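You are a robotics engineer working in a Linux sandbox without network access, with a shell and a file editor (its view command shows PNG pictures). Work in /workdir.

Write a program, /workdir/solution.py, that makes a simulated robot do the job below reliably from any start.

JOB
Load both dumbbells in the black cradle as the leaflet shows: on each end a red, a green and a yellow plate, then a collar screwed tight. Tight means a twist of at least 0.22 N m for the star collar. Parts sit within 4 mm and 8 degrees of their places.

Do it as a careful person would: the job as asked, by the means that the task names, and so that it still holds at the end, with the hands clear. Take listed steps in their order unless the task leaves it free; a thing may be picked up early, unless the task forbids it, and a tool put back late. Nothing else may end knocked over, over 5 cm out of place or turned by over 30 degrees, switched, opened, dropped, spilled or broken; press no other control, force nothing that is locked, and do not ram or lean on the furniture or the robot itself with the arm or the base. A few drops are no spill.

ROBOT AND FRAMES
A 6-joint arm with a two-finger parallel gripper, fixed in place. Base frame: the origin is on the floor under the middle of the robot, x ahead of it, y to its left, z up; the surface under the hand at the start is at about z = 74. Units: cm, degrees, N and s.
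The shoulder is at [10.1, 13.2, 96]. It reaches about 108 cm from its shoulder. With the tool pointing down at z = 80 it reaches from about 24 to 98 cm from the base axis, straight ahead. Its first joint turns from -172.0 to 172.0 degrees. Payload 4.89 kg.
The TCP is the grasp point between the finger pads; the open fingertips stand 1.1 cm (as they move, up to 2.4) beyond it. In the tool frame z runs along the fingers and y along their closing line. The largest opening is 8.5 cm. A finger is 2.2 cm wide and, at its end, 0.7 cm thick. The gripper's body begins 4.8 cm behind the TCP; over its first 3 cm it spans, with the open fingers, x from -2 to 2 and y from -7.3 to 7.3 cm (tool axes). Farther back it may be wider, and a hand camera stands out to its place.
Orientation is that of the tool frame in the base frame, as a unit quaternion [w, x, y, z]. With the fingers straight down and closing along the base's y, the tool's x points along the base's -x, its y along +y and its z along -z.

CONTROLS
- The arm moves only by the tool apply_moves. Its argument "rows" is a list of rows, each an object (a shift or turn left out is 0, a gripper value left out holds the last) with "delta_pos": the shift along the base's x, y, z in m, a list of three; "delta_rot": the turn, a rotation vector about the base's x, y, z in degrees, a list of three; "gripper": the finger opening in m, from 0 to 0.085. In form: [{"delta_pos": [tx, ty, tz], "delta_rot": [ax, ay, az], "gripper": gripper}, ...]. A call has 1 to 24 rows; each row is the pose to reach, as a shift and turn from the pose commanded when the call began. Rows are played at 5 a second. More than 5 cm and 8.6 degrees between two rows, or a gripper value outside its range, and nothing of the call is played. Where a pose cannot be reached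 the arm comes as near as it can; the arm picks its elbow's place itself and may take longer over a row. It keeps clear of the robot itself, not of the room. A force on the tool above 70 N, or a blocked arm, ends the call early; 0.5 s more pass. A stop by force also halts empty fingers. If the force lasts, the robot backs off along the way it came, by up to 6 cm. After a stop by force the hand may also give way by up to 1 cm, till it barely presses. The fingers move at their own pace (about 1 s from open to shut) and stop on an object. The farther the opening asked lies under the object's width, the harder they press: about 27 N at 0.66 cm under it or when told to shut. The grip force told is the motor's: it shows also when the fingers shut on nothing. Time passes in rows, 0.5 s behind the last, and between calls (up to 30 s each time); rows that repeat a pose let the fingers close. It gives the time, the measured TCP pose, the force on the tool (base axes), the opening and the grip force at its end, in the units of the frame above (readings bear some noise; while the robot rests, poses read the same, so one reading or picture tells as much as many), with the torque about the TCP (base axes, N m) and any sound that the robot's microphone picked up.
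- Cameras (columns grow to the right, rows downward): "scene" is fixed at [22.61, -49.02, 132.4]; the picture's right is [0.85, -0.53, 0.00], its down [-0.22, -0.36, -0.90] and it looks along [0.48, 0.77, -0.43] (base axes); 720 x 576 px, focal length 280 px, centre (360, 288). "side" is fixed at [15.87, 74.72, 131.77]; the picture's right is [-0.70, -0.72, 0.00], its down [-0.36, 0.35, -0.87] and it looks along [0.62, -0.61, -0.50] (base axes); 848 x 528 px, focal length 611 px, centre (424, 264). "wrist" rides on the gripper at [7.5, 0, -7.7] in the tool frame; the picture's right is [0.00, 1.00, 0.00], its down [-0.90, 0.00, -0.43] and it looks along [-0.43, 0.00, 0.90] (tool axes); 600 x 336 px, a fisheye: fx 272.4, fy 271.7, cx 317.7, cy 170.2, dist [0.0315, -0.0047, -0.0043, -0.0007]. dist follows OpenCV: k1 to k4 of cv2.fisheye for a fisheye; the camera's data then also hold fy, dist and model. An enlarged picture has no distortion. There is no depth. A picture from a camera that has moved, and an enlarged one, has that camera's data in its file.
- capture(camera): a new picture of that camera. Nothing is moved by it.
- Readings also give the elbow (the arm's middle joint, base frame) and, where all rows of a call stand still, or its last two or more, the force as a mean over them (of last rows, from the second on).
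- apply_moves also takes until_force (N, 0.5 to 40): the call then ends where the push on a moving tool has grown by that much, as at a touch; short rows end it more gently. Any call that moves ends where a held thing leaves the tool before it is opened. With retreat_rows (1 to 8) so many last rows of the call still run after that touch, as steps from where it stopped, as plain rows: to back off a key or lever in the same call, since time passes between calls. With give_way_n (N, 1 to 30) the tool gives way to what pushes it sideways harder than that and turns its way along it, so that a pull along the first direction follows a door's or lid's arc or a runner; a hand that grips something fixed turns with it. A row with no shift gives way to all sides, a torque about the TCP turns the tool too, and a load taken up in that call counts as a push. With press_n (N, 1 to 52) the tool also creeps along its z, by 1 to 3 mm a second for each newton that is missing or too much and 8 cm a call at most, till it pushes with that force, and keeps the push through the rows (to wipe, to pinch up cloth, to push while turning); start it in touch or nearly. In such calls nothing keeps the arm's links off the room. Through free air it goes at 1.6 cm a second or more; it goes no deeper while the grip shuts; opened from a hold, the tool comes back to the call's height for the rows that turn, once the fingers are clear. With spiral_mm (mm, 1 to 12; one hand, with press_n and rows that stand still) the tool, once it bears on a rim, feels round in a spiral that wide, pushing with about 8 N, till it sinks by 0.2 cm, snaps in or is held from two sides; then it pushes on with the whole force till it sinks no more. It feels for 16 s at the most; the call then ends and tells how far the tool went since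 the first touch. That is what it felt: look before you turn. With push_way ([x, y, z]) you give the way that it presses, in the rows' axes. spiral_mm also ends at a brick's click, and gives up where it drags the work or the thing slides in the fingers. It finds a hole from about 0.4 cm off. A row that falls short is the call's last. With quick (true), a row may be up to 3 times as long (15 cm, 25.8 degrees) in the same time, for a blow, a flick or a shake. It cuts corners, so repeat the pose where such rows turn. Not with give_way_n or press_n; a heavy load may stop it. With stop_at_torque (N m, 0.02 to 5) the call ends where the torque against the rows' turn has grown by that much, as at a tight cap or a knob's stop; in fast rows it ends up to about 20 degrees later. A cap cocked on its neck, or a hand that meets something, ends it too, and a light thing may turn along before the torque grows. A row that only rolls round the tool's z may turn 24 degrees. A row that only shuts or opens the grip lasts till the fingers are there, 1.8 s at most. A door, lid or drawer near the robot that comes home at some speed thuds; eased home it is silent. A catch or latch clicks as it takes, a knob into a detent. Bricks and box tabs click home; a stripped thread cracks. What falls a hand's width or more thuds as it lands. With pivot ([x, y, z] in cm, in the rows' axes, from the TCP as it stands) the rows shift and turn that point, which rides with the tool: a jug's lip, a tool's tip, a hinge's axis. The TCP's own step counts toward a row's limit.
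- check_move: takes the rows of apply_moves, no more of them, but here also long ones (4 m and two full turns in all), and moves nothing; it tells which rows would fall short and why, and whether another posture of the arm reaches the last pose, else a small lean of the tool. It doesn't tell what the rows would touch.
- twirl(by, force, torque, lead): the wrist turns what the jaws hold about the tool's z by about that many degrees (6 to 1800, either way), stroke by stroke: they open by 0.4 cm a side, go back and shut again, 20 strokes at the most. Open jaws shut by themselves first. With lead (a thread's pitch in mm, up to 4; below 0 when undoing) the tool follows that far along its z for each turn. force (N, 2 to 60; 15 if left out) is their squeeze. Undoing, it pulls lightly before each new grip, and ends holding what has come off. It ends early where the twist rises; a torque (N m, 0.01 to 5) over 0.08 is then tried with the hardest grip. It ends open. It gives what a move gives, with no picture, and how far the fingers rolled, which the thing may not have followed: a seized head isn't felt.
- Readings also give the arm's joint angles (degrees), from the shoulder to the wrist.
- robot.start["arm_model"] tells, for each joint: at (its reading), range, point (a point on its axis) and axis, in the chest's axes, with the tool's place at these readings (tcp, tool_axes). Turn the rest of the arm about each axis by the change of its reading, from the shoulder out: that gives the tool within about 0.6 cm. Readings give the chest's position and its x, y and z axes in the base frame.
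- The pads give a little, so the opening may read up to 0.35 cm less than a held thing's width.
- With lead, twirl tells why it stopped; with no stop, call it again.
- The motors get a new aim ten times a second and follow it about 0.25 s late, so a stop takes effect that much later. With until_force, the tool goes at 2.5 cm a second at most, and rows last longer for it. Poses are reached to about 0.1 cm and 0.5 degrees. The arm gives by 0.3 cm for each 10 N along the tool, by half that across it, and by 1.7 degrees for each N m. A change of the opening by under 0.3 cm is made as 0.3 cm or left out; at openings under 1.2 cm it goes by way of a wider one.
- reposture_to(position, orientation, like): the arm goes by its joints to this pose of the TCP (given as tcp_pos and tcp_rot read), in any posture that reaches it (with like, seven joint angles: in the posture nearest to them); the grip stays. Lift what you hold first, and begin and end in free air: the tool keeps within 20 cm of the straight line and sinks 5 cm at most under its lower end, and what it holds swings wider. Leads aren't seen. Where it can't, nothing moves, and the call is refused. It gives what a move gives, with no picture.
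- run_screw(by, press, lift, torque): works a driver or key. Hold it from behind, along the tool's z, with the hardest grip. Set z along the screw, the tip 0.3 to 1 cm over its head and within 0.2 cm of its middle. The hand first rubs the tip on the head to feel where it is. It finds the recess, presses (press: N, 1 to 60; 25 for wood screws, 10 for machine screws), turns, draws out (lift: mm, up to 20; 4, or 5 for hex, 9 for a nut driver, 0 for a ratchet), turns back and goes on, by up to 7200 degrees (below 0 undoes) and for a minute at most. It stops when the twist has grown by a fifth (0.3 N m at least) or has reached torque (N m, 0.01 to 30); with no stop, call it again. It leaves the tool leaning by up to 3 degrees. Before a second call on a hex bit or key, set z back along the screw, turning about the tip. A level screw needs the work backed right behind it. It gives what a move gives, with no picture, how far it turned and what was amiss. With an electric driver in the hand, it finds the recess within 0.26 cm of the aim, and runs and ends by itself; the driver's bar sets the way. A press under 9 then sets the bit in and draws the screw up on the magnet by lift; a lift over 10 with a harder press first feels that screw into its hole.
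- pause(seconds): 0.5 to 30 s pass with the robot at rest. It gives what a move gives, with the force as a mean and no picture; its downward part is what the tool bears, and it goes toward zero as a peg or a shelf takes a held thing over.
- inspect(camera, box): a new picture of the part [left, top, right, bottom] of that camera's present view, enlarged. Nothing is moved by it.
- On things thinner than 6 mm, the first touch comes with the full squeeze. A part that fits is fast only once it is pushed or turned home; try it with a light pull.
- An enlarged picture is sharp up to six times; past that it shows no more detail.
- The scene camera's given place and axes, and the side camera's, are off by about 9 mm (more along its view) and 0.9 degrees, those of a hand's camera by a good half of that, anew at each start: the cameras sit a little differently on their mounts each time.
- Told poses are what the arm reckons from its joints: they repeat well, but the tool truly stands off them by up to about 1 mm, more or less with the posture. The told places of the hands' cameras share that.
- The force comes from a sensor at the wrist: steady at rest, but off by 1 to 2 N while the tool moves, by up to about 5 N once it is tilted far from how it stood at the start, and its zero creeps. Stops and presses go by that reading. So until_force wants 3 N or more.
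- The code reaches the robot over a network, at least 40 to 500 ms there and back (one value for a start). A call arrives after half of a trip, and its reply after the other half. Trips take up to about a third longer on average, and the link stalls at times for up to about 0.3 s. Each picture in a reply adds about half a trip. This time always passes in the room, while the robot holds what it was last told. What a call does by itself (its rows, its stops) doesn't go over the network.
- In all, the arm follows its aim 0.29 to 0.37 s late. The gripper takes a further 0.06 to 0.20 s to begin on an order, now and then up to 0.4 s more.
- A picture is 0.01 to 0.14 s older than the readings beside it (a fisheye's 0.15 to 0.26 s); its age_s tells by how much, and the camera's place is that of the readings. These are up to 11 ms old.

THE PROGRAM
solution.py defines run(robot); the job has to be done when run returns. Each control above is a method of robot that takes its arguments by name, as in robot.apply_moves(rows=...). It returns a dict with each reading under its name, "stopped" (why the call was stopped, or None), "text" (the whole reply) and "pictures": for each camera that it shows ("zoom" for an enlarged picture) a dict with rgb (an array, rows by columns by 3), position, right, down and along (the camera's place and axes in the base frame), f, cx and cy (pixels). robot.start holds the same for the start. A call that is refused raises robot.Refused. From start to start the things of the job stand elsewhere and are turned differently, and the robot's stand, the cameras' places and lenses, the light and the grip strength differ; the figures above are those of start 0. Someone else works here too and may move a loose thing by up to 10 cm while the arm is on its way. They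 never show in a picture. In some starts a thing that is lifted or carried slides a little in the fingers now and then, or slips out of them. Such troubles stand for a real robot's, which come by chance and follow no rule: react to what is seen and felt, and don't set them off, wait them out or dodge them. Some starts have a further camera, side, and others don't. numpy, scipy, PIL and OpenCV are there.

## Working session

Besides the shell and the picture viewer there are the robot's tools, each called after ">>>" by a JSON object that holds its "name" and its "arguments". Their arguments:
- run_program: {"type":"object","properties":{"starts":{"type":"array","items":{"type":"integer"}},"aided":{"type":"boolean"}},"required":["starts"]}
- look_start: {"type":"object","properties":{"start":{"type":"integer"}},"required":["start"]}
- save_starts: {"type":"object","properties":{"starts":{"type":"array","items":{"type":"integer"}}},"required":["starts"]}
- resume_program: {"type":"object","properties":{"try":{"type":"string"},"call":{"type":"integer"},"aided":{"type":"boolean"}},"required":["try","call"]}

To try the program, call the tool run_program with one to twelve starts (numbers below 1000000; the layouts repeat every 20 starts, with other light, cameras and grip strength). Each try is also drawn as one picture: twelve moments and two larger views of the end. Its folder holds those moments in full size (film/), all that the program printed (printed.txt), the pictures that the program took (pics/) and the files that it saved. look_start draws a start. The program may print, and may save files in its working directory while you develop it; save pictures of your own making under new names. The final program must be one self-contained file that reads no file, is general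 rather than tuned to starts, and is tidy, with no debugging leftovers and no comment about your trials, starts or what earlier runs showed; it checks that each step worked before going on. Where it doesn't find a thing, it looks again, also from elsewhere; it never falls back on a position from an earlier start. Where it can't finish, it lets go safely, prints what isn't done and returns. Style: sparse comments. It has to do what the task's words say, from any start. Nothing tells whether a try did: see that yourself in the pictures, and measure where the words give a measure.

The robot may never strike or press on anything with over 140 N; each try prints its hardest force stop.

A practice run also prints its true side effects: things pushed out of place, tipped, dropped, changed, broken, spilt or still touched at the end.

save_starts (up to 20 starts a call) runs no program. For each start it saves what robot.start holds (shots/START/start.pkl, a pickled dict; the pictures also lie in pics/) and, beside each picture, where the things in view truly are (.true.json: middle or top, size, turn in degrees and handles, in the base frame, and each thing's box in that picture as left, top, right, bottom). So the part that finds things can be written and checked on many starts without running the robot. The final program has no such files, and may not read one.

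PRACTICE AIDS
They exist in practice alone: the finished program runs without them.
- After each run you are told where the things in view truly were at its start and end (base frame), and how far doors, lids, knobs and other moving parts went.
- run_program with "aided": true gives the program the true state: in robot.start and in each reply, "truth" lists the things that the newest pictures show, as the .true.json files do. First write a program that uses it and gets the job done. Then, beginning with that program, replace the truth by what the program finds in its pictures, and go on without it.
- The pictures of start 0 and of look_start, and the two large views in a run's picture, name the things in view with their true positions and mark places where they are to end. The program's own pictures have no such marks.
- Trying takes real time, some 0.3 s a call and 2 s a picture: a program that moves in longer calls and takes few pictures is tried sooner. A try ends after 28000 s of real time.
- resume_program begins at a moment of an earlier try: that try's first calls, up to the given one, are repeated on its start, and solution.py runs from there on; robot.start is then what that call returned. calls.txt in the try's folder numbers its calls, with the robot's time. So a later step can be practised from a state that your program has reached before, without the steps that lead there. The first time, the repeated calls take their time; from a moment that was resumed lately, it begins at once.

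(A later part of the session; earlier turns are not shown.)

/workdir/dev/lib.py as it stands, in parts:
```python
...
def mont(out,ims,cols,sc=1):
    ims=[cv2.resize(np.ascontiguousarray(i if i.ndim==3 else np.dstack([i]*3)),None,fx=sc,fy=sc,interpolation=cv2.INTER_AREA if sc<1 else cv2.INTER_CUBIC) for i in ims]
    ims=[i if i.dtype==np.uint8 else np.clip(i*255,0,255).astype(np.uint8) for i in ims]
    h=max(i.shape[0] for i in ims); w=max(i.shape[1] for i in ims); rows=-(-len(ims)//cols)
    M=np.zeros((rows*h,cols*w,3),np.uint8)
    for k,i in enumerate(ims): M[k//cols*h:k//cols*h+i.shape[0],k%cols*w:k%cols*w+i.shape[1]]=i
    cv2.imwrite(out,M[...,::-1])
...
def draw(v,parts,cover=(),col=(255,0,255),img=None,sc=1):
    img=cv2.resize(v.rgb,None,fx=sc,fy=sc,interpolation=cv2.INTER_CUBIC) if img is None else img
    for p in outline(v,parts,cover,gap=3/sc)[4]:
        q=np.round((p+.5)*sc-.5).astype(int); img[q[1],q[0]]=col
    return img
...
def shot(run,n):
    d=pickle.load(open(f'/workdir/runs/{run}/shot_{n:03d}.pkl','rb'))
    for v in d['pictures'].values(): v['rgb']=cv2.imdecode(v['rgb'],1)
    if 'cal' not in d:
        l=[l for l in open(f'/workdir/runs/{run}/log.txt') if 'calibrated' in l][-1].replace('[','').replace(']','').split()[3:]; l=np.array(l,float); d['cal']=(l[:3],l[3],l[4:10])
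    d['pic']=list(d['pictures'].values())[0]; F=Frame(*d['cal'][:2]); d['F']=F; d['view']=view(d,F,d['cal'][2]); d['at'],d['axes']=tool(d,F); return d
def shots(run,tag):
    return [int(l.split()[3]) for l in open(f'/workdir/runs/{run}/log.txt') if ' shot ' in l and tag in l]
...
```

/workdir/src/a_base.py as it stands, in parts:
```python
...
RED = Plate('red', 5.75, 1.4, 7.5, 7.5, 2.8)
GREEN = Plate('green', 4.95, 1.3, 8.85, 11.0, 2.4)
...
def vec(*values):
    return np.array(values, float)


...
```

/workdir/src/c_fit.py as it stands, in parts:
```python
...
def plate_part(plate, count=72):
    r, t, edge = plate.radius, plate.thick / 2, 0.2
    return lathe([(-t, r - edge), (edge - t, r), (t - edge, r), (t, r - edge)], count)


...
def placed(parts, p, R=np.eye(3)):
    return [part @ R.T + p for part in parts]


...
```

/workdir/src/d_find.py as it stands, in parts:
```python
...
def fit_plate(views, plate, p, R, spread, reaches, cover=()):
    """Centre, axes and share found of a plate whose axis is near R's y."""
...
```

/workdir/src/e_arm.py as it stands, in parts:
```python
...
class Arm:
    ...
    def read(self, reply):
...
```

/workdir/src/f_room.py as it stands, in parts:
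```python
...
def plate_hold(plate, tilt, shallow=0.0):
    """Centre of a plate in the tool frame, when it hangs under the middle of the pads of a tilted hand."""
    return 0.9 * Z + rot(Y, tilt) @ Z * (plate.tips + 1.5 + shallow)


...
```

```bash
cd /workdir && for s in 4 5 6 7 9 13 17; do echo "== $s"; grep "plate in hand" runs/018_start$s/log.txt | awk '{print}' | sed 's/.*plate in hand//' | cut -c1-175; done | head -120
```

```text
== 4
 [0.94 -0.05 5.01] [0.89 0.00 5.11] [0.02 -0.00 0.10] 1.00 [1.37 -0.34 -8.29] T bench [6.99 15.27 10.41] tool [0.95 0.02 5.18] yaw 104.0 tilt 90
 [0.90 -0.07 5.05] [0.89 0.00 5.11] [0.22 -0.00 -0.00] 1.00 [1.19 -0.28 -7.90] T bench [-7.01 15.17 10.31] tool [0.95 -0.02 5.25] yaw 111.0 tilt 90
 [0.86 -0.04 4.97] [0.89 0.00 5.11] [0.46 -0.00 0.10] 0.98 [1.46 -0.49 -7.84] T bench [7.10 -15.13 10.41] tool [0.85 0.07 5.13] yaw 107.0 tilt 90
 [0.91 -0.03 5.01] [0.89 0.00 5.11] [0.05 0.00 -0.08] 1.00 [1.33 -0.25 -8.09] T bench [-7.00 -15.23 10.41] tool [0.93 0.04 5.25] yaw 177.0 tilt 90
 [0.72 -0.04 4.69] [0.81 0.00 4.71] [0.54 0.00 0.00] 0.94 [1.80 -0.29 -5.63] T bench [7.09 15.27 10.41] tool [0.72 0.01 4.80] yaw 95.0 tilt 91
 [1.11 -0.04 4.61] [1.14 0.00 4.63] [0.16 0.00 -0.08] 0.93 [1.84 -0.62 -5.58] T bench [-7.01 15.17 10.41] tool [1.17 0.03 4.79] yaw -146.0 tilt 90
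 [0.82 -0.03 4.76] [0.81 0.00 4.71] [0.42 -0.00 0.09] 0.91 [1.51 -0.60 -5.64] T bench [6.90 -15.23 10.41] tool [0.85 0.01 4.77] yaw 91.0 tilt 90
 [0.78 -0.03 4.56] [0.81 0.00 4.71] [0.46 0.00 -0.10] 1.00 [1.37 -0.75 -5.50] T bench [-7.00 -15.13 10.41] tool [0.81 0.04 4.78] yaw 115.0 tilt 91
 [0.73 -0.03 3.96] [0.69 0.00 4.13] [0.42 0.00 -0.01] 1.00 [1.29 -0.80 -3.60] T bench [7.09 15.07 10.51] tool [0.68 -0.00 4.20] yaw 93.0 tilt 90
 [0.63 -0.01 4.00] [0.69 0.00 4.13] [0.42 0.00 -0.04] 1.00 [1.41 -0.45 -3.57] T bench [-6.91 14.97 10.41] tool [0.64 -0.00 4.26] yaw 93.0 tilt 90
 [0.54 -0.04 4.02] [0.69 0.00 4.13] [0.42 -0.00 0.01] 1.00 [1.22 -0.79 -3.50] T bench [7.10 -15.03 10.51] tool [0.58 0.05 4.20] yaw 96.0 tilt 90
 [0.70 -0.02 4.01] [0.69 0.00 4.13] [-0.00 0.00 -0.07] 1.00 [1.36 -0.79 -3.67] T bench [-7.10 -15.03 10.41] tool [0.72 0.04 4.20] yaw -108.0 tilt 90
== 5
 [0.97 -0.00 5.28] [0.89 0.00 5.11] [-0.12 -0.00 0.08] 1.00 [0.42 0.73 -6.78] T bench [6.91 15.20 10.30] tool [0.98 -0.00 5.20] yaw 130.0 tilt 90
 [1.01 -0.03 5.58] [0.89 0.00 5.11] [-0.03 -0.00 -0.03] 1.00 [0.30 0.64 -6.90] T bench [-6.99 15.20 10.00] tool [1.02 0.02 5.59] yaw -152.0 tilt 90
 [0.90 0.00 5.09] [0.89 0.00 5.11] [0.05 -0.00 0.06] 1.00 [0.33 0.71 -6.78] T bench [7.01 -15.30 10.60] tool [0.88 -0.03 5.05] yaw 143.0 tilt 90
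 [0.80 -0.00 5.07] [0.89 0.00 5.11] [-0.20 0.00 0.04] 0.96 [0.06 0.37 -7.02] T bench [-6.89 -15.20 10.60] tool [0.79 -0.00 5.07] yaw 149.0 tilt 90
 [0.88 0.01 4.55] [0.81 0.00 4.71] [-0.10 -0.00 -0.07] 1.00 [0.25 0.38 -4.52] T bench [6.91 15.10 10.60] tool [0.84 0.02 4.59] yaw -140.0 tilt 90
 [0.75 -0.01 4.62] [0.81 0.00 4.71] [0.30 -0.00 0.00] 1.00 [0.34 0.08 -4.49] T bench [-6.79 15.10 10.60] tool [0.65 -0.01 4.61] yaw 104.0 tilt 90
 [0.81 0.00 4.62] [0.81 0.00 4.71] [-0.20 0.00 0.09] 0.99 [0.39 0.16 -4.50] T bench [7.01 -15.20 10.70] tool [0.74 -0.01 4.59] yaw -98.0 tilt 90
 [0.76 0.02 4.64] [0.81 0.00 4.71] [0.36 0.00 -0.13] 0.91 [0.66 0.22 -4.37] T bench [-6.99 -15.20 10.60] tool [0.78 -0.04 4.62] yaw 138.0 tilt 90
 [0.65 -0.01 4.12] [0.69 0.00 4.13] [0.33 -0.00 0.03] 1.00 [0.81 0.41 -1.48] T bench [7.11 15.00 10.50] tool [0.63 -0.04 4.16] yaw 93.0 tilt 90
 [0.67 0.00 3.96] [0.69 0.00 4.13] [0.39 -0.00 -0.04] 1.00 [0.41 0.47 -1.39] T bench [-6.99 15.00 10.70] tool [0.60 0.04 3.99] yaw 86.0 tilt 91
 [0.54 0.01 4.02] [0.69 0.00 4.13] [0.10 -0.00 0.00] 1.00 [0.72 -0.01 -1.61] T bench [7.21 -15.10 10.60] tool [0.46 -0.04 4.02] yaw 102.0 tilt 90
 [0.69 -0.00 4.00] [0.69 0.00 4.13] [0.36 0.00 -0.05] 1.00 [0.71 0.08 -1.65] T bench [-6.99 -15.00 10.70] tool [0.67 0.01 3.99] yaw 93.0 tilt 90
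== 6
 [0.89 -0.05 5.05] [0.89 0.00 5.11] [0.23 0.00 -0.14] 0.97 [0.26 0.75 -6.92] T bench [6.98 15.26 10.48] tool [0.98 0.03 5.12] yaw 101.0 tilt 90
 [1.25 -0.04 4.97] [1.26 0.00 5.01] [0.18 -0.00 0.13] 1.00 [0.32 0.82 -7.20] T bench [-7.12 15.15 10.48] tool [1.38 -0.06 5.02] yaw 97.0 tilt 90
 [0.90 -0.07 5.00] [0.89 0.00 5.11] [0.27 -0.00 0.12] 0.97 [0.54 0.40 -7.07] T bench [6.90 -15.14 10.38] tool [1.04 0.02 5.14] yaw 94.0 tilt 91
 [0.83 -0.06 4.97] [0.89 0.00 5.11] [0.47 -0.00 -0.03] 0.97 [0.58 0.15 -6.96] T bench [-7.10 -15.25 10.58] tool [0.98 -0.03 5.03] yaw 96.0 tilt 91
 [0.70 -0.02 4.60] [0.81 0.00 4.71] [0.52 0.01 -0.09] 0.88 [0.44 0.09 -4.70] T bench [6.98 15.16 10.48] tool [0.88 -0.03 4.71] yaw 96.0 tilt 91
 [1.33 -0.06 4.42] [1.46 0.00 4.52] [0.50 -0.00 0.11] 0.90 [0.18 0.46 -4.54] T bench [-7.12 15.15 10.48] tool [1.57 -0.05 4.45] yaw 80.0 tilt 90
 [0.72 -0.03 4.64] [0.81 0.00 4.71] [0.50 0.00 -0.06] 0.88 [0.31 0.15 -4.77] T bench [6.90 -15.14 10.48] tool [0.93 -0.01 4.69] yaw 98.0 tilt 90
 [0.75 -0.06 4.70] [0.81 0.00 4.71] [0.42 -0.00 0.10] 0.90 [0.48 -0.04 -4.70] T bench [-7.20 -15.15 10.48] tool [1.02 -0.00 4.72] yaw 95.0 tilt 90
 [0.61 -0.02 3.97] [0.69 0.00 4.13] [0.48 -0.00 0.02] 1.00 [0.84 -0.04 -2.64] T bench [6.98 15.06 10.58] tool [0.66 0.03 4.06] yaw 94.0 tilt 90
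 [0.68 -0.06 4.00] [0.69 0.00 4.13] [0.25 0.00 -0.13] 1.00 [0.63 -0.01 -2.71] T bench [-7.02 15.05 10.48] tool [0.73 -0.03 4.10] yaw 93.0 tilt 90
 [0.58 -0.04 3.96] [0.69 0.00 4.13] [0.32 0.00 -0.11] 1.00 [0.45 -0.32 -2.53] T bench [7.00 -14.94 10.58] tool [0.65 0.02 4.08] yaw 93.0 tilt 90
 [0.54 -0.08 4.09] [0.69 0.00 4.13] [0.30 -0.00 0.11] 0.94 [0.49 0.26 -2.52] T bench [-6.90 -15.15 10.38] tool [0.65 -0.05 4.24] yaw 96.0 tilt 91
== 7
 [0.89 0.02 4.96] [0.89 0.00 5.11] [0.29 -0.00 -0.14] 0.93 [0.03 0.36 -7.05] T bench [6.94 15.21 10.42] tool [0.98 -0.08 5.15] yaw 83.0 tilt 90
 [0.86 0.02 4.98] [0.89 0.00 5.11] [-0.13 -0.00 -0.14] 0.90 [0.36 0.59 -7.08] T bench [-7.06 15.13 10.42] tool [0.97 -0.12 5.14] yaw -121.0 tilt 90
 [0.79 -0.00 5.11] [0.89 0.00 5.11] [-0.03 -0.00 0.03] 0.88 [0.22 0.72 -7.50] T bench [6.99 -15.29 10.42] tool [0.91 -0.06 5.22] yaw 115.0 tilt 90
 [0.73 0.02 5.11] [0.89 0.00 5.11] [-0.27 0.00 0.01] 0.89 [-0.33 0.27 -7.09] T bench [-7.11 -15.27 10.42] tool [0.97 -0.02 5.16] yaw -106.0 tilt 90
 [0.44 0.01 4.84] [0.81 0.00 4.71] [0.39 -0.00 -0.18] 0.89 [-0.18 0.68 -4.79] T bench [7.14 15.11 10.42] tool [0.69 -0.05 4.80] yaw 37.0 tilt 90
 [0.53 0.01 4.74] [0.81 0.00 4.71] [0.24 0.00 -0.19] 0.89 [-0.06 0.22 -5.32] T bench [-6.96 15.13 10.42] tool [0.78 -0.08 4.73] yaw 101.0 tilt 90
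 [0.38 0.04 4.90] [0.81 0.00 4.71] [-0.10 -0.00 -0.09] 0.87 [-0.62 0.38 -5.11] T bench [6.99 -15.29 10.42] tool [0.80 -0.11 4.78] yaw -121.0 tilt 90
 [0.49 0.01 5.26] [0.81 0.00 4.71] [0.01 -0.00 0.02] 0.89 [-0.54 0.22 -5.25] T bench [-7.01 -15.17 10.02] tool [0.96 -0.02 5.09] yaw 106.0 tilt 90
 [0.61 0.01 3.98] [0.69 0.00 4.13] [0.23 -0.00 -0.08] 1.00 [-0.51 0.41 -2.65] T bench [7.04 15.01 10.42] tool [0.65 -0.05 4.20] yaw 93.0 tilt 90
 [0.63 -0.01 4.20] [0.69 0.00 4.13] [0.10 -0.00 -0.12] 1.00 [-0.59 0.69 -3.10] T bench [-6.86 14.93 10.22] tool [0.67 -0.06 4.44] yaw -126.0 tilt 90
 [0.47 0.01 4.12] [0.69 0.00 4.13] [0.20 -0.00 0.00] 0.88 [-0.59 0.36 -2.90] T bench [7.19 -15.09 10.42] tool [0.56 -0.06 4.29] yaw 92.0 tilt 91
 [0.75 0.01 4.06] [0.96 0.00 4.06] [-0.21 0.00 0.04] 0.88 [-0.71 0.46 -2.67] T bench [-7.01 -15.17 10.42] tool [1.00 -0.14 4.13] yaw -64.0 tilt 90
== 9
 [0.84 0.08 4.99] [0.89 0.00 5.11] [-0.04 0.00 -0.14] 0.98 [0.06 -0.39 -6.25] T bench [6.83 15.06 10.48] tool [1.02 -0.07 5.06] yaw 136.0 tilt 90
 [1.54 0.04 4.72] [1.61 0.00 4.89] [-0.13 0.00 0.21] 1.00 [-0.30 -0.54 -6.59] T bench [-7.17 15.07 10.48] tool [1.80 -0.12 4.82] yaw -108.0 tilt 90
 [0.86 0.07 5.01] [0.89 0.00 5.11] [0.08 -0.00 0.14] 0.98 [-0.39 -0.50 -7.22] T bench [6.79 -15.24 10.48] tool [1.11 -0.03 5.03] yaw 146.0 tilt 90
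 [0.81 0.05 5.08] [0.89 0.00 5.11] [-0.41 -0.00 -0.04] 0.97 [-0.25 -0.36 -7.08] T bench [-7.11 -15.23 10.48] tool [1.05 -0.12 5.07] yaw -93.0 tilt 89
 [0.69 0.09 4.63] [0.81 0.00 4.71] [-0.29 -0.00 0.05] 0.88 [-0.60 -0.09 -4.55] T bench [6.83 15.06 10.48] tool [0.97 -0.08 4.68] yaw -94.0 tilt 89
 [1.57 0.09 4.34] [1.77 0.00 4.37] [-0.42 0.00 0.10] 0.95 [-0.39 0.08 -4.24] T bench [-7.07 15.07 10.48] tool [1.85 -0.10 4.33] yaw -103.0 tilt 90
 [0.67 0.06 4.74] [0.81 0.00 4.71] [-0.23 0.00 0.07] 0.89 [-0.01 0.39 -4.52] T bench [6.89 -15.24 10.48] tool [0.97 -0.06 4.71] yaw -95.0 tilt 90
 [0.67 0.08 4.74] [0.81 0.00 4.71] [-0.23 0.00 0.09] 0.88 [-0.31 -0.07 -4.91] T bench [-7.21 -15.23 10.48] tool [1.07 -0.09 4.68] yaw -29.0 tilt 90
 [0.57 0.05 4.75] [0.81 0.00 4.71] [-0.02 0.00 0.03] 0.88 [-0.45 0.03 -5.16] T bench [-7.11 -15.13 10.48] tool [0.93 -0.03 4.70] yaw -3.0 tilt 90
 [0.64 0.04 4.08] [0.69 0.00 4.13] [-0.11 0.00 -0.10] 0.93 [-0.38 0.32 -2.71] T bench [6.93 14.96 10.48] tool [0.80 -0.08 4.16] yaw -110.0 tilt 90
 [0.81 0.09 3.90] [0.96 0.00 4.06] [-0.40 0.00 0.03] 0.93 [-0.39 0.49 -2.27] T bench [-7.07 14.87 10.48] tool [1.06 -0.11 4.02] yaw -101.0 tilt 89
 [0.59 0.09 4.05] [0.69 0.00 4.13] [-0.18 -0.00 -0.11] 1.00 [0.16 0.19 -2.65] T bench [6.99 -15.04 10.48] tool [0.73 0.00 4.12] yaw -98.0 tilt 90
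 [0.60 0.06 3.99] [0.69 0.00 4.13] [-0.37 -0.00 -0.00] 0.90 [-0.11 0.63 -2.18] T bench [-7.11 -15.13 10.58] tool [0.82 -0.11 4.09] yaw -106.0 tilt 89
== 13
 [0.86 0.05 5.01] [0.89 0.00 5.11] [-0.11 -0.00 -0.05] 1.00 [0.40 0.11 -7.05] T bench [6.95 15.10 10.51] tool [0.91 -0.06 5.08] yaw -102.0 tilt 90
 [0.87 0.04 5.08] [0.89 0.00 5.11] [-0.25 0.00 0.06] 1.00 [0.52 -0.28 -7.26] T bench [-7.15 15.20 10.51] tool [1.02 -0.06 5.07] yaw -97.0 tilt 90
 [0.82 0.05 5.09] [0.89 0.00 5.11] [-0.21 0.00 0.05] 0.93 [0.33 -0.02 -7.15] T bench [6.94 -15.30 10.61] tool [0.89 -0.06 5.04] yaw -104.0 tilt 90
 [0.84 0.06 5.16] [0.89 0.00 5.11] [-0.31 0.00 0.04] 1.00 [0.39 0.24 -7.05] T bench [-7.05 -15.20 10.41] tool [0.99 -0.02 5.21] yaw -104.0 tilt 90
 [0.83 0.06 4.65] [0.81 0.00 4.71] [0.09 0.00 -0.11] 0.89 [0.43 0.21 -4.84] T bench [6.85 15.20 10.41] tool [0.96 0.02 4.73] yaw -111.0 tilt 90
 [0.68 0.05 4.77] [0.81 0.00 4.71] [-0.05 0.00 0.06] 0.88 [0.55 0.07 -4.74] T bench [-7.05 15.20 10.41] tool [0.87 -0.03 4.77] yaw -95.0 tilt 90
 [0.71 0.02 4.74] [0.81 0.00 4.71] [-0.44 -0.00 0.04] 0.88 [0.41 -0.03 -4.41] T bench [6.94 -15.30 10.61] tool [0.89 -0.05 4.65] yaw -95.0 tilt 89
 [0.76 0.04 4.71] [0.81 0.00 4.71] [-0.32 -0.00 -0.14] 0.88 [0.48 -0.17 -4.75] T bench [-7.05 -15.20 10.51] tool [0.95 -0.07 4.72] yaw -92.0 tilt 89
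 [0.67 0.08 3.97] [0.69 0.00 4.13] [0.34 0.00 -0.14] 1.00 [0.44 0.08 -2.17] T bench [7.05 15.00 10.61] tool [0.72 -0.03 4.07] yaw 25.0 tilt 90
 [0.67 0.07 3.97] [0.69 0.00 4.13] [-0.23 0.00 0.00] 1.00 [0.51 -0.10 -2.00] T bench [-7.05 15.10 10.51] tool [0.76 0.03 4.09] yaw -93.0 tilt 90
 [0.58 0.06 4.01] [0.69 0.00 4.13] [-0.39 0.00 0.13] 1.00 [0.08 -0.41 -2.02] T bench [7.05 -15.10 10.51] tool [0.63 -0.01 4.11] yaw -75.0 tilt 90
 [0.75 0.05 4.03] [0.69 0.00 4.13] [-0.16 0.00 0.05] 0.99 [0.30 -0.57 -2.27] T bench [-7.15 -15.10 10.51] tool [0.83 0.00 4.14] yaw -167.0 tilt 90
== 17
 [1.73 -0.00 4.77] [1.82 0.00 4.80] [0.15 -0.00 -0.08] 1.00 [-0.51 -0.64 -7.68] T bench [6.99 14.98 10.54] tool [1.81 -0.14 4.77] yaw 180.0 tilt 90
 [0.84 0.02 5.03] [0.89 0.00 5.11] [0.13 0.00 -0.19] 0.89 [-0.54 -0.08 -7.63] T bench [-7.01 15.12 10.54] tool [0.96 -0.09 5.06] yaw 106.0 tilt 90
 [1.00 0.00 5.69] [0.89 0.00 5.11] [-0.03 0.00 0.09] 0.97 [0.54 -0.12 -7.99] T bench [6.81 -15.32 9.94] tool [1.20 -0.08 5.58] yaw 9.0 tilt 90
 [0.82 -0.00 5.06] [0.89 0.00 5.11] [-0.05 -0.00 -0.11] 0.88 [0.13 -0.80 -7.57] T bench [-7.19 -15.28 10.54] tool [1.07 -0.08 5.00] yaw -146.0 tilt 90
 [0.73 0.01 4.74] [0.81 0.00 4.71] [0.04 -0.00 -0.02] 0.88 [0.32 -0.61 -5.32] T bench [6.89 14.98 10.54] tool [0.86 -0.16 4.69] yaw -117.0 tilt 90
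 [0.71 0.03 4.78] [0.81 0.00 4.71] [0.22 0.00 -0.13] 0.88 [0.62 0.18 -4.57] T bench [-7.11 15.02 10.44] tool [0.92 -0.07 4.75] yaw 133.0 tilt 90
 [0.60 -0.01 4.73] [0.81 0.00 4.71] [-0.13 0.00 0.11] 0.89 [0.45 0.05 -4.81] T bench [7.01 -15.22 10.54] tool [0.84 -0.10 4.63] yaw 104.0 tilt 90
 [0.64 0.01 4.82] [0.81 0.00 4.71] [0.16 0.00 -0.11] 0.89 [1.14 -0.28 -4.72] T bench [-7.09 -15.28 10.54] tool [0.92 -0.10 4.72] yaw 91.0 tilt 91
 [0.69 0.02 3.98] [0.69 0.00 4.13] [0.23 0.00 -0.14] 0.94 [0.59 -0.20 -3.01] T bench [6.89 14.88 10.54] tool [0.76 -0.17 4.04] yaw 130.0 tilt 90
 [0.00 -0.00 4.69] [0.00 0.00 4.70] [0.33 -0.00 -0.05] 0.92 [-0.29 0.26 -3.05] T bench [-7.01 15.02 10.44] tool [0.11 -0.07 4.77] yaw 0.0 tilt 89
 [0.47 0.00 4.14] [0.69 0.00 4.13] [0.13 0.00 -0.12] 0.87 [0.28 -0.23 -2.77] T bench [7.01 -15.22 10.54] tool [0.66 -0.17 4.10] yaw 99.0 tilt 90
 [0.51 -0.02 4.19] [0.69 0.00 4.13] [-0.16 0.00 0.10] 0.87 [0.23 0.79 -2.95] T bench [-7.08 -15.08 10.44] tool [0.76 -0.10 4.11] yaw 125.0 tilt 90
```

```bash
cd /workdir && cat > dev/t30.py <<'EOF'
exec(open('/workdir/dev/lib.py').read())
ims=[]
for run,idx,pl,tt in (('018_start9',7,GREEN,(1.07,-0.09,4.68)),('018_start7',6,GREEN,(0.8,-0.11,4.78)),('018_start4',6,GREEN,(0.85,0.01,4.77)),('018_start9',3,RED,(1.05,-0.12,5.07))):
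    n=shots(run,'plate_in_hand')[idx]; d=shot(run,n); v=d['view']
    hold=plate_hold(pl,12)
    c,ax,found=fit_plate([v],pl,d['at']+d['axes']@hold,d['axes'],[1,0.2,1,1,1],(30,20,12,8,5,3,2))
    print(run,n,(c-d['at'])@d['axes'],found,d['cal'][2])
    im=draw(v,placed([plate_part(pl)],c,ax),v.fingers,(255,0,255))
    im=draw(v,placed([plate_part(pl)],d['at']+d['axes']@vec(*tt),d['axes']),v.fingers,(0,0,255),img=im)
    ims.append(im)
print(ims[0].shape)
mont('pics/m.png',ims,4,0.7)
EOF
python3 dev/t30.py
```

```text
018_start9 43 [0.67 0.08 4.74] 0.88169264793396 [-0.05  0.01  0.01  0.14  0.5   0.08]
018_start7 81 [0.38 0.04 4.9 ] 0.8675395846366882 [-0.21 -0.52 -0.92  0.04 -0.13  0.47]
018_start4 39 [ 0.82 -0.03  4.76] 0.9117646813392639 [-0.01 -0.09 -0.56  0.12  0.05  0.47]
018_start9 32 [0.81 0.05 5.08] 0.9690065383911133 [-0.05  0.01  0.01  0.14  0.5   0.08]
(600, 600, 3)
```

View /workdir/pics/m.png

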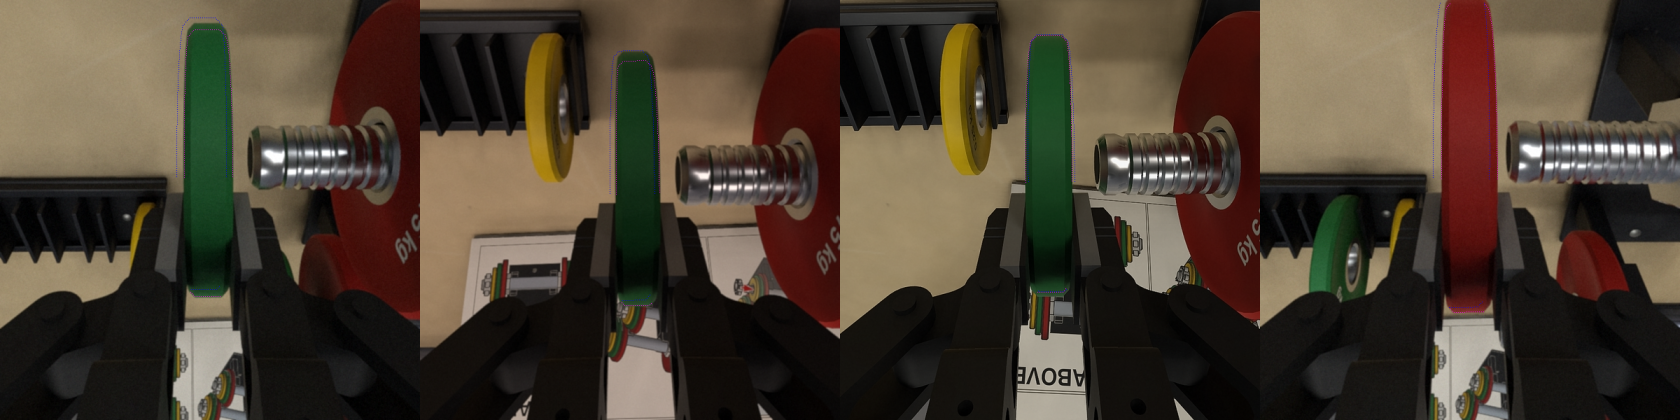

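```bash
cd /workdir && for s in 4 5 6 7 9 13 17; do echo "== $s"; grep "feel_in\|started" runs/018_start$s/log.txt | grep -v " 1.45 " | cut -c1-170; done | head -90
```

```text
== 4
 415  793.7 feel_in 0 0 5.92 1.30 0.80 [1.32 6.03 -1.11]
 418  799.0 started 12.88 [7.06 0.00 10.50] -7.50 40.00 [1.49 2.84 -1.45] [-0.09 -5.16 -0.79] 8.00
 593 1194.8 feel_in 0 0 6.88 1.17 0.80 [1.01 7.35 -3.33]
 726 1502.7 feel_in 0 0 5.41 1.39 0.80 [2.32 -5.83 -4.13]
 729 1508.6 started 13.28 [7.03 -0.00 10.45] 65 -10 [-3.28 -1.37 -0.39] [-3.79 6.49 0.68] 7.86
 829 1760.3 feel_in 0 0 4.34 1.23 0.80 [3.61 -5.02 -4.73]
 832 1766.2 started 13.42 [-7.00 -0.00 10.48] 65 -10 [0.02 0.14 0.20] [0.01 8.81 -0.80] 8.67 T bench [-7.00 -13.43 10.41] tool [-0.80 -0.01 1.47] yaw -180.0 tilt 90
== 5
 389  878.1 feel_in 0 0 4.02 1.34 0.80 [3.40 3.36 1.40]
 392  884.6 started 12.87 [6.99 0.00 10.45] -25.00 40.00 [5.54 2.20 -0.15] [4.47 -5.64 0.21] 7.84 T bench [7.01 13.00 10.60] tool [-0.95 0.13 1.03] yaw 0.0 tilt 90
 476 1146.8 feel_in 0 0 6.17 1.39 0.80 [1.03 6.10 0.58]
 479 1153.5 started 12.77 [-6.96 0.00 10.54] -10 65 [-1.60 1.94 -0.76] [-2.44 -6.97 -0.50] 8.91
 600 1468.9 feel_in 0 0 7.02 1.31 0.80 [0.15 -4.99 -1.40]
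 603 1475.6 started 13.24 [7.03 -0.00 10.55] 65 -10 [-1.28 -2.18 0.07] [-1.74 5.33 1.20] 7.51
 725 1788.8 feel_in 0 0 5.98 1.38 0.80 [2.78 -3.35 -0.90]
 728 1795.5 started 13.18 [-7.02 -0.00 10.52] 65 -10 [-1.27 -1.57 0.29] [-1.46 6.79 2.05] 8.36 T bench [-6.99 -13.40 10.60] tool [-0.79 -0.02 1.31] yaw 0.0 tilt 90
== 6
 548 1111.7 feel_in 0 0 4.36 1.19 0.80 [-3.13 3.17 -3.25]
 551 1117.0 started 12.92 [6.95 0.00 10.54] 0.00 42.50 [-1.42 1.53 -3.98] [-3.91 -5.78 -3.81] 7.31
 662 1427.3 feel_in 0 0 4.62 0.77 0.80 [-1.78 4.23 -4.00]
 667 1435.2 feel_in 0.20 0 3.89 0.56 0.80 [-0.09 2.79 -4.15]
 673 1445.0 feel_in 0.20 60 5.67 0.75 0.80 [1.36 5.47 -4.97]
 679 1455.1 feel_in 0.20 120 6.67 1.11 0.80 [0.94 5.97 -4.71]
 682 1461.3 started 13.21 [-7.11 0.00 10.54] -10 65 [1.86 3.09 -6.30] [0.74 -5.52 -6.00] 8.61
 770 1717.3 feel_in 0 0 4.08 1.35 0.80 [-0.59 -2.21 -4.62]
 773 1723.5 started 13.29 [6.97 -0.00 10.50] 67.50 -2.50 [-0.68 -1.33 -3.71] [-1.63 6.07 -2.71] 7.40 T bench [6.90 -13.44 10.48] tool [-0.76 -0.01 1.37] yaw 0.0 tilt 90
 894 2024.2 feel_in 0 0 4.16 1.35 0.80 [-1.55 -2.22 -6.83]
 897 2030.3 started 13.01 [-7.03 -0.00 10.51] 65 -10 [-3.24 -1.59 -7.76] [-3.15 6.72 -6.61] 8.31 T bench [-7.11 -13.15 10.48] tool [-0.79 0.00 1.35] yaw 0.0 tilt 90
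== 7
 850 1530.3 feel_in 0 0 5.47 1.37 0.80 [3.52 4.45 -4.20]
 853 1535.9 started 12.70 [7.05 0.00 10.54] -22.50 45.00 [0.23 1.75 -2.43] [-1.10 -5.66 -2.32] 7.41
 958 1796.5 feel_in 0 0 4.02 1.35 0.80 [2.88 2.57 -3.92]
 961 1802.2 started 13.12 [-7.00 0.00 10.48] -10 65 [2.40 0.90 -2.31] [0.37 -8.94 -2.19] 9.84 T bench [-6.96 13.13 10.42] tool [-0.81 -0.09 1.49] yaw 180.0 tilt 90
1051 2046.6 feel_in 0 0 5.56 1.29 0.80 [1.88 -2.00 2.29]
1054 2052.4 started 13.21 [7.01 -0.00 10.48] 67.50 -5.00 [3.24 -0.50 2.00] [1.48 7.61 2.74] 8.10
1140 2291.7 feel_in 0 0 6.24 1.22 0.80 [2.03 -2.64 1.20]
1143 2297.4 started 13.10 [-6.99 -0.00 10.49] 65 -10 [0.71 -0.47 1.86] [0.95 7.86 1.21] 8.33 T bench [-7.01 -13.27 10.42] tool [-0.66 0.03 1.50] yaw 0.0 tilt 90
== 9
 668 1350.1 feel_in 0 0 4.39 1.39 0.80 [-1.97 4.92 -3.73]
 671 1355.5 started 13.22 [7.07 0.00 10.52] 5.00 40.00 [-5.84 3.16 -2.49] [-7.63 -5.29 -1.85] 8.45 T bench [6.83 13.36 10.48] tool [-0.83 -0.01 1.38] yaw 0.0 tilt 90
 786 1682.1 feel_in 0 0 4.94 1.07 0.80 [-1.06 5.94 -3.41]
 789 1688.5 started 13.00 [-6.92 0.00 10.52] -10 65 [-1.82 -3.81 -1.50] [-4.33 -11.85 -1.36] 8.05
 878 1957.9 feel_in 0 0 4.79 0.91 0.80 [-2.91 -2.87 -2.18]
 881 1964.3 started 13.20 [7.03 -0.00 10.50] 67.50 -7.50 [-5.40 0.13 -2.68] [-7.90 8.87 -2.17] 8.74
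1102 2466.9 feel_in 0 0 4.12 1.23 0.80 [-6.09 -1.91 -2.98]
1105 2473.2 started 13.32 [-7.01 -0.00 10.52] 65 -10 [-5.97 -2.14 -6.86] [-6.54 7.49 -5.38] 9.63 T bench [-7.20 -13.63 10.48] tool [-0.71 0.07 1.30] yaw -180.0 tilt 90
== 13
 424  971.5 feel_in 0 0 5.37 1.30 0.80 [-2.51 6.10 -3.28]
 427  978.6 started 12.76 [7.11 0.00 10.56] -30.00 45.00 [1.76 5.34 -3.30] [-0.06 -3.93 -3.43] 9.27
 527 1272.0 feel_in 0 0 4.44 1.35 0.80 [-5.06 5.21 -2.55]
 530 1279.0 started 12.80 [-7.05 0.00 10.49] -10 65 [-2.03 3.22 -4.20] [-1.25 -6.12 -4.17] 9.34 T bench [-7.05 12.90 10.51] tool [-0.84 0.04 1.33] yaw 180.0 tilt 90
 622 1560.5 feel_in 0 0 4.10 1.14 0.80 [0.09 -4.49 -5.57]
 625 1567.5 started 13.48 [7.08 -0.00 10.52] 65 -10 [-6.08 -2.49 -6.12] [-8.57 5.52 -4.55] 8.01
 718 1864.3 feel_in 0 0 4.77 1.11 0.80 [0.37 -5.34 -6.27]
 721 1871.1 started 13.46 [-7.01 -0.00 10.53] 60.00 -15.00 [-4.77 -3.78 -4.49] [-6.09 4.48 -5.18] 8.26 T bench [-7.05 -13.50 10.51] tool [-0.89 0.01 1.36] yaw 0.0 tilt 90
== 17
 530  931.9 feel_in 0 0 0.21 1.42 1.10 [0.48 -0.10 -0.35]
 715 1266.6 feel_in 0 0 3.92 1.31 0.80 [1.18 4.07 -0.91]
 718 1272.1 started 12.92 [7.01 0.00 10.51] -30.00 40.00 [-1.94 1.51 -0.22] [-4.18 -8.84 0.73] 10.35
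 803 1505.5 feel_in 0 0 5.46 1.18 0.80 [1.33 4.62 -3.17]
 806 1511.0 started 13.19 [-7.03 0.00 10.45] -10 65 [0.96 1.55 -0.27] [-2.45 -8.37 -0.09] 9.92 T bench [-7.02 13.12 10.54] tool [-0.96 0.05 1.50] yaw 0.0 tilt 90
 894 1742.0 feel_in 0 0 5.72 1.36 0.80 [-1.89 -4.11 -0.14]
 897 1747.5 started 13.29 [7.01 -0.00 10.49] 65 -10 [-2.56 1.19 -0.86] [-2.18 7.55 -0.04] 6.36 T bench [6.92 -13.62 10.54] tool [-0.65 0.05 1.26] yaw 0.0 tilt 90
1035 2044.6 feel_in 0 0 4.57 0.91 0.80 [-2.73 -6.70 -1.05]
1038 2050.1 started 12.96 [-6.81 -0.00 10.41] 65 -10 [-8.52 -0.03 -3.26] [-8.22 7.45 -1.99] 7.48
```

```bash
cd /workdir && for s in 4 5 6 7 9 13 17; do echo "== $s"; grep "wrench" runs/018_start$s/log.txt | grep -v shot | sed 's/T bench.*//' | cut -c1-120; done | head -90; for s in 4 5 6 7 9 13 17; do grep "feel_in" runs/018_start$s/log.txt | grep " 1.45 " | wc -l; done
```

```text
== 4
 479  999.8 wrench 11.28 [0.42 0.25 0.33 0.33 0.15 0.32 0.12] 5.71
 495 1024.4 wrench 11.28 [-0.15 0.12 0.25 0.18 0.18 0.33 0.25] 5.13
 511 1048.4 wrench 11.28 [0.36 0.20 0.33 0.25 0.33 0.25 0.20] 5.57
 527 1072.1 wrench 11.28 [0.40 0.17 0.40 0.22 0.41 0.29 0.26] 5.77
 543 1096.7 wrench 11.28 [0.26 -0.18 0.04 0.26 0.33 0.31 0.26] 5.19
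 555 1115.4 wrench 11.28 [0.42 0.29 0.41] 5.57
 651 1370.4 wrench 11.25 [0.29 0.17 0.32 0.23 0.31 0.29 0.25 0.29] 5.13 
 669 1396.8 wrench 11.25 [0.22 0.21 0.23 0.22 0.26 0.29 0.30 0.20] 5.16 
 686 1421.6 wrench 11.25 [0.22 0.36 0.34 0.26 0.32 0.29 0.29] 5.16 
 782 1671.4 wrench 11.82 [0.04 0.03 0.04 0.27 0.15 0.32 0.19 0.26] 5.13
 796 1693.1 wrench 11.82 [0.27 0.45 0.35 0.34] 5.16
 887 1934.5 wrench 11.87 [0.20 0.18 0.26 0.21 0.17 0.32 0.29 0.36] 5.13 
== 5
 442 1065.4 wrench 11.28 [0.37 0.30 0.32] 5.15 
 530 1325.0 wrench 11.33 [0.08 -0.03 0.06 0.03 0.10 0.08 0.14 0.09] 5.15
 548 1357.3 wrench 11.33 [-0.02 0.07 0.06 0.26 0.42 0.27 0.44 0.25] 5.15
 561 1380.7 wrench 11.33 [0.40 0.32 0.42] 5.15
 654 1642.8 wrench 11.82 [0.03 0.03 0.12 0.08 0.07 0.14 0.07 -0.04] 5.15
 672 1674.0 wrench 11.82 [-0.02 -0.00 0.06 0.41 0.25 0.33 0.22 0.40] 5.15
 688 1701.8 wrench 11.82 [0.23 0.41 0.24 0.49 0.31 0.38] 5.15
 779 1968.6 wrench 11.78 [0.07 -0.04 0.05 0.04 0.05 0.06 0.10 0.05] 5.11 
 797 1999.7 wrench 11.78 [0.05 0.06 0.02 0.37 0.22 0.44 0.31 0.41] 5.15 
== 6
 616 1330.6 wrench 11.29 [0.39 0.05 0.11 0.28 0.32 0.25] 5.12
 627 1348.4 wrench 11.29 [0.36 0.40 0.33] 5.70
 733 1635.6 wrench 11.62 [0.25 0.33 0.35 0.30] 5.15
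 826 1896.3 wrench 11.83 [0.01 0.10 0.12 0.25 0.24 0.30 0.27 0.37] 5.15 
 844 1924.7 wrench 11.83 [0.21 0.26 0.18 0.27 0.29 0.38 0.27 0.34] 5.18 
 860 1950.4 wrench 11.83 [0.35 0.36 0.25 0.38 0.30 0.30] 5.15 
 950 2202.6 wrench 11.52 [0.11 -0.04 0.32 0.29 0.23 0.43 0.25 0.31] 5.15 
 968 2230.9 wrench 11.52 [0.26 0.27 0.32 0.37 0.27 0.29 0.31 0.25] 5.15 
 986 2259.4 wrench 11.52 [0.18 0.32 0.17 0.30 0.26 0.32 0.23 0.34] 5.12 
1004 2287.6 wrench 11.52 [0.18 0.39 0.24 0.39 0.21 0.34 0.29 0.38] 5.09 
== 7
 904 1693.3 wrench 11.29 [-0.04 0.07 0.05 0.09 0.12 0.01 0.01 0.00] 5.11
 921 1718.4 wrench 11.29 [0.09 0.01 0.01 0.08 0.39 0.29 0.38] 5.15
1011 1967.3 wrench 11.55 [0.44 0.42 0.38] 5.11 
1105 2221.0 wrench 11.73 [0.03 0.09 0.11 0.45 0.34 0.38] 5.11
1196 2466.4 wrench 11.56 [0.04 0.15 0.07 0.48 0.24 0.44 0.32 0.45] 5.15 
== 9
 740 1585.1 wrench 11.74 [0.14 0.04 0.11 0.17 0.09] 5.11 
 751 1604.3 wrench 11.74 [0.05 0.44 0.34 0.28] 5.69 
 843 1877.6 wrench 11.28 [0.30 0.16 0.45 0.42 0.44] 5.16
 940 2173.4 wrench 11.36 [0.31 0.20 0.23 0.30 0.23 0.21 0.25 0.39] 5.21
 958 2203.7 wrench 11.36 [0.24 0.20 0.34 0.26 0.40 0.33 0.24 0.29] 5.16
 976 2234.1 wrench 11.36 [0.33 0.20 0.30 0.30 0.22 0.33 0.29 0.26] 5.21
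 994 2263.9 wrench 11.36 [0.17 0.27 0.28 0.21 0.23 0.22 0.29 0.25] 5.21
1012 2294.2 wrench 11.36 [0.17 0.27 0.28 0.19 0.22 0.24 0.34 0.43] 5.16
1030 2324.3 wrench 11.36 [0.23 0.38 0.41 0.26 0.34 0.24 0.36 0.18] 5.21
1048 2354.8 wrench 11.36 [0.23 0.31 0.27 0.33 0.25 0.27 0.22 0.19] 5.21
1065 2383.9 wrench 11.36 [0.16 0.19 0.19 0.25 0.28 0.31 0.29] 5.16
1157 2650.8 wrench 11.84 [0.08 0.08 0.37 0.21 0.31 0.30 0.43] 5.16 
== 13
 480 1163.4 wrench 11.28 [0.11 0.10 0.01 0.10 0.40 0.36 0.26 0.32] 5.15
 493 1188.5 wrench 11.28 [0.31 0.35 0.32] 5.15
 583 1464.6 wrench 11.30 [0.03 0.02 0.11 0.44 0.27 0.48 0.28 0.41] 5.15 
 682 1772.6 wrench 11.80 [0.22 0.23 0.27 0.31 0.20 0.32 0.29 0.30] 5.15
 776 2069.3 wrench 11.78 [0.26 0.47 0.25 0.41 0.34 0.43] 5.15 
== 17
 768 1437.2 wrench 11.36 [0.41 0.32 0.37] 5.14
 859 1673.7 wrench 11.58 [0.17 0.34 0.20 0.39 0.31 0.39] 5.14 
 950 1904.9 wrench 11.82 [-0.00 -0.10 0.16 0.10 0.25 0.28 0.18 0.31] 5.21 
 968 1929.8 wrench 11.82 [0.23 0.15 0.19 0.41 0.33 0.19 0.25 0.28] 5.11 
 986 1954.5 wrench 11.82 [0.27 0.36 0.21 0.20 0.37 0.40 0.28 0.52] 5.14 
1000 1974.8 wrench 11.82 [0.14 0.36 0.32 0.29] 5.14 
1089 2204.3 wrench 11.52 [0.04 0.02 -0.01 0.13 0.06 0.04 0.08 -0.05] 5.14
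1107 2229.1 wrench 11.52 [-0.10 0.01 0.06 0.10 0.07 0.02 -0.07 0.09] 5.21
1122 2250.2 wrench 11.52 [0.33 0.19 0.48 0.31 0.44] 5.21
12
13
18
74
47
17
46
```

```bash
cd /workdir && grep -v "near" runs/018_start9/replies.txt | awk '$1>=1030 && $1<=1049' | cut -c1-210; echo; grep -v "near" runs/018_start7/replies.txt | awk '$1>=1179 && $1<=1197' | cut -c1-210
```

```text
1030 apply_moves {'rows': 3} t 2324.3 p [91.24, -5.65, 85.22] F [-3.6, -1.2, 0.4] [-5.12, -0.75, 1.87] T [-0.1, -0.21, -0.08] w 5.21 | None | None
1031 apply_moves {'rows': 4} t 2327.3 p [91.2, -5.65, 85.17] F [-0.6, 2.6, -2.0] [-0.96, 2.43, -1.94] T [-0.16, 0.02, -0.01] w 7.01 | None | None
1032 apply_moves {'rows': 3} t 2328.8 p [91.3, -5.59, 85.27] F [-0.9, 2.1, -1.9] [-0.93, 2.18, -1.84] T [-0.1, 0.0, -0.05] w 7.01 | None | None
1033 apply_moves {'rows': 3} t 2330.3 p [91.26, -5.63, 85.28] F [-0.6, 2.0, -1.7] [-0.01, 2.08, -2.21] T [-0.11, 0.0, -0.04] w 7.01 | None | None
1034 apply_moves {'rows': 3} t 2331.8 p [91.14, -5.65, 85.22] F [-0.3, 2.0, -1.3] [0.09, 1.99, -1.41] T [-0.14, 0.04, -0.05] w 7.01 | None | None
1035 apply_moves {'rows': 3} t 2333.3 p [91.05, -5.64, 85.19] F [-0.8, 2.0, -1.0] [-0.44, 2.11, -0.84] T [-0.15, -0.03, -0.12] w 7.01 | None | None
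1036 apply_moves {'rows': 3} t 2334.9 p [90.96, -5.65, 85.17] F [-0.3, 2.4, -0.7] [-0.22, 2.41, -0.45] T [-0.18, 0.05, -0.14] w 7.01 | None | None
1037 apply_moves {'rows': 3} t 2336.3 p [90.9, -5.61, 85.16] F [-0.8, 2.3, -0.7] [-0.56, 2.06, -0.07] T [-0.2, 0.01, -0.19] w 7.01 | None | None
1038 apply_moves {'rows': 3} t 2337.8 p [90.83, -5.62, 85.13] F [-1.1, 1.9, -0.3] [-1.06, 2.03, 0.25] T [-0.15, 0.03, -0.22] w 7.01 | None | None
1039 apply_moves {'rows': 3} t 2339.4 p [90.73, -5.68, 85.03] F [-0.9, 2.8, -0.2] [-0.98, 2.56, 0.47] T [-0.24, 0.07, -0.33] w 7.01 | None | None
1040 apply_moves {'rows': 5} t 2342.3 p [90.61, -5.62, 84.91] F [-6.0, 2.1, 1.0] [-3.58, 2.45, 0.81] T [-0.29, 0.24, -0.18] w 5.21 | None | None
1041 apply_moves {'rows': 3} t 2343.9 p [90.64, -5.64, 84.94] F [-4.4, 1.1, 1.4] [-4.03, 0.95, 0.82] T [-0.21, -0.15, -0.11] w 5.21 | None | None
1042 apply_moves {'rows': 3} t 2345.5 p [90.69, -5.64, 84.96] F [-4.2, 0.2, -0.4] [-4.29, 0.15, 0.54] T [-0.25, -0.27, -0.25] w 5.21 | None | None
1043 apply_moves {'rows': 3} t 2347.0 p [90.81, -5.63, 85.06] F [-3.1, 0.0, 0.5] [-3.4, -0.11, 0.3] T [-0.13, -0.25, -0.14] w 5.21 | None | None
1044 apply_moves {'rows': 3} t 2348.5 p [90.92, -5.62, 85.12] F [-4.1, 1.1, 1.0] [-4.48, 1.23, 0.69] T [-0.07, -0.26, -0.11] w 5.21 | None | None
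1045 apply_moves {'rows': 3} t 2350.0 p [90.99, -5.62, 85.11] F [-4.0, 0.0, 0.0] [-4.48, 0.01, -0.19] T [-0.15, -0.26, -0.09] w 5.21 | None | None
1046 apply_moves {'rows': 3} t 2351.6 p [91.06, -5.61, 85.14] F [-4.2, 0.0, -1.5] [-5.05, 0.11, -0.96] T [-0.06, -0.2, -0.02] w 5.21 | None | None
1047 apply_moves {'rows': 3} t 2353.2 p [91.11, -5.61, 85.13] F [-2.9, -0.5, -0.5] [-4.28, -0.19, -0.15] T [0.02, -0.19, 0.01] w 5.21 | None | None
1048 apply_moves {'rows': 3} t 2354.8 p [91.2, -5.63, 85.13] F [-3.8, -1.7, -1.8] [-5.07, -0.93, -0.14] T [-0.12, -0.16, 0.16] w 5.21 | None | None
1049 apply_moves {'rows': 4} t 2357.7 p [91.16, -5.63, 85.08] F [-0.7, 2.1, -2.0] [-0.82, 2.17, -2.18] T [-0.09, 0.02, -0.01] w 7.01 | None | None

1179 apply_moves {'rows': 4} t 2442.3 p [72.17, -20.93, 85.32] F [-0.3, 2.4, 1.1] [0.0, 2.07, 1.15] T [-0.39, -0.02, 0.01] w 7.06 | None | None
1180 apply_moves {'rows': 3} t 2443.6 p [72.11, -20.89, 85.25] F [0.2, 2.6, 1.0] [-0.03, 2.52, 1.08] T [-0.39, 0.03, 0.06] w 7.06 | None | None
1181 apply_moves {'rows': 3} t 2445.1 p [72.03, -20.87, 85.33] F [-0.3, 2.5, 1.0] [0.1, 2.49, 0.79] T [-0.4, -0.03, -0.03] w 7.06 | None | None
1182 apply_moves {'rows': 3} t 2446.4 p [71.95, -20.85, 85.3] F [-0.4, 2.8, 1.3] [0.0, 2.62, 1.31] T [-0.46, -0.04, -0.07] w 7.06 | None | None
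1183 apply_moves {'rows': 3} t 2447.7 p [71.89, -20.89, 85.27] F [-0.9, 2.0, 1.5] [-0.2, 2.23, 1.58] T [-0.39, -0.07, -0.13] w 7.06 | None | None
1184 apply_moves {'rows': 3} t 2449.1 p [71.78, -20.91, 85.18] F [-0.6, 2.8, 2.1] [-0.36, 2.73, 1.83] T [-0.53, 0.01, -0.17] w 7.06 | None | None
1185 apply_moves {'rows': 3} t 2450.4 p [71.7, -20.91, 85.2] F [-0.5, 2.7, 1.9] [-0.4, 2.73, 2.04] T [-0.47, 0.01, -0.19] w 7.06 | None | None
1186 apply_moves {'rows': 3} t 2451.7 p [71.63, -20.9, 85.12] F [-0.1, 2.5, 1.7] [-0.1, 2.72, 2.08] T [-0.43, 0.08, -0.18] w 7.06 | None | None
1187 apply_moves {'rows': 3} t 2453.0 p [71.53, -20.87, 85.06] F [-0.6, 2.6, 2.0] [-0.36, 2.78, 2.4] T [-0.44, 0.06, -0.26] w 7.06 | None | None
1188 apply_moves {'rows': 5} t 2455.8 p [71.5, -20.9, 85.05] F [-0.4, 3.1, 1.8] [-0.39, 3.25, 2.18] T [-0.42, 0.05, -0.35] w 5.15 | None | None
1189 apply_moves {'rows': 3} t 2457.1 p [71.56, -20.89, 85.1] F [1.7, 1.7, 6.5] [1.23, 1.48, 6.26] T [-0.53, -0.01, -0.27] w 5.15 | None | None
1190 apply_moves {'rows': 3} t 2458.4 p [71.63, -20.88, 85.17] F [1.2, 0.5, 6.1] [0.75, 0.81, 6.02] T [-0.45, -0.09, -0.24] w 5.15 | None | None
1191 apply_moves {'rows': 3} t 2459.7 p [71.71, -20.86, 85.22] F [1.0, 1.7, 5.4] [0.58, 1.5, 5.38] T [-0.42, -0.08, -0.24] w 5.15 | None | None
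1192 apply_moves {'rows': 3} t 2461.1 p [71.81, -20.85, 85.27] F [0.8, 1.1, 6.1] [0.03, 1.66, 6.18] T [-0.39, -0.48, -0.19] w 5.15 | None | None
1193 apply_moves {'rows': 3} t 2462.4 p [71.89, -20.86, 85.29] F [0.9, 1.3, 6.3] [0.19, 1.39, 6.1] T [-0.35, -0.32, -0.12] w 5.15 | None | None
1194 apply_moves {'rows': 3} t 2463.7 p [71.99, -20.86, 85.33] F [0.1, 1.1, 5.7] [-0.49, 0.99, 5.82] T [-0.38, -0.48, -0.12] w 5.15 | None | None
1195 apply_moves {'rows': 3} t 2465.1 p [72.09, -20.86, 85.33] F [0.4, 0.2, 5.1] [-0.21, 0.67, 5.48] T [-0.32, -0.34, -0.04] w 5.15 | None | None
1196 apply_moves {'rows': 3} t 2466.4 p [72.18, -20.87, 85.3] F [0.8, 1.5, 5.0] [-0.03, 1.93, 5.55] T [-0.35, -0.41, 0.03] w 5.15 | None | None
1197 apply_moves {'rows': 4} t 2468.7 p [72.18, -20.87, 85.31] F [-0.2, 2.4, 0.7] [-0.02, 2.55, 0.97] T [-0.35, -0.01, 0.02] w 7.06 | None | None
```

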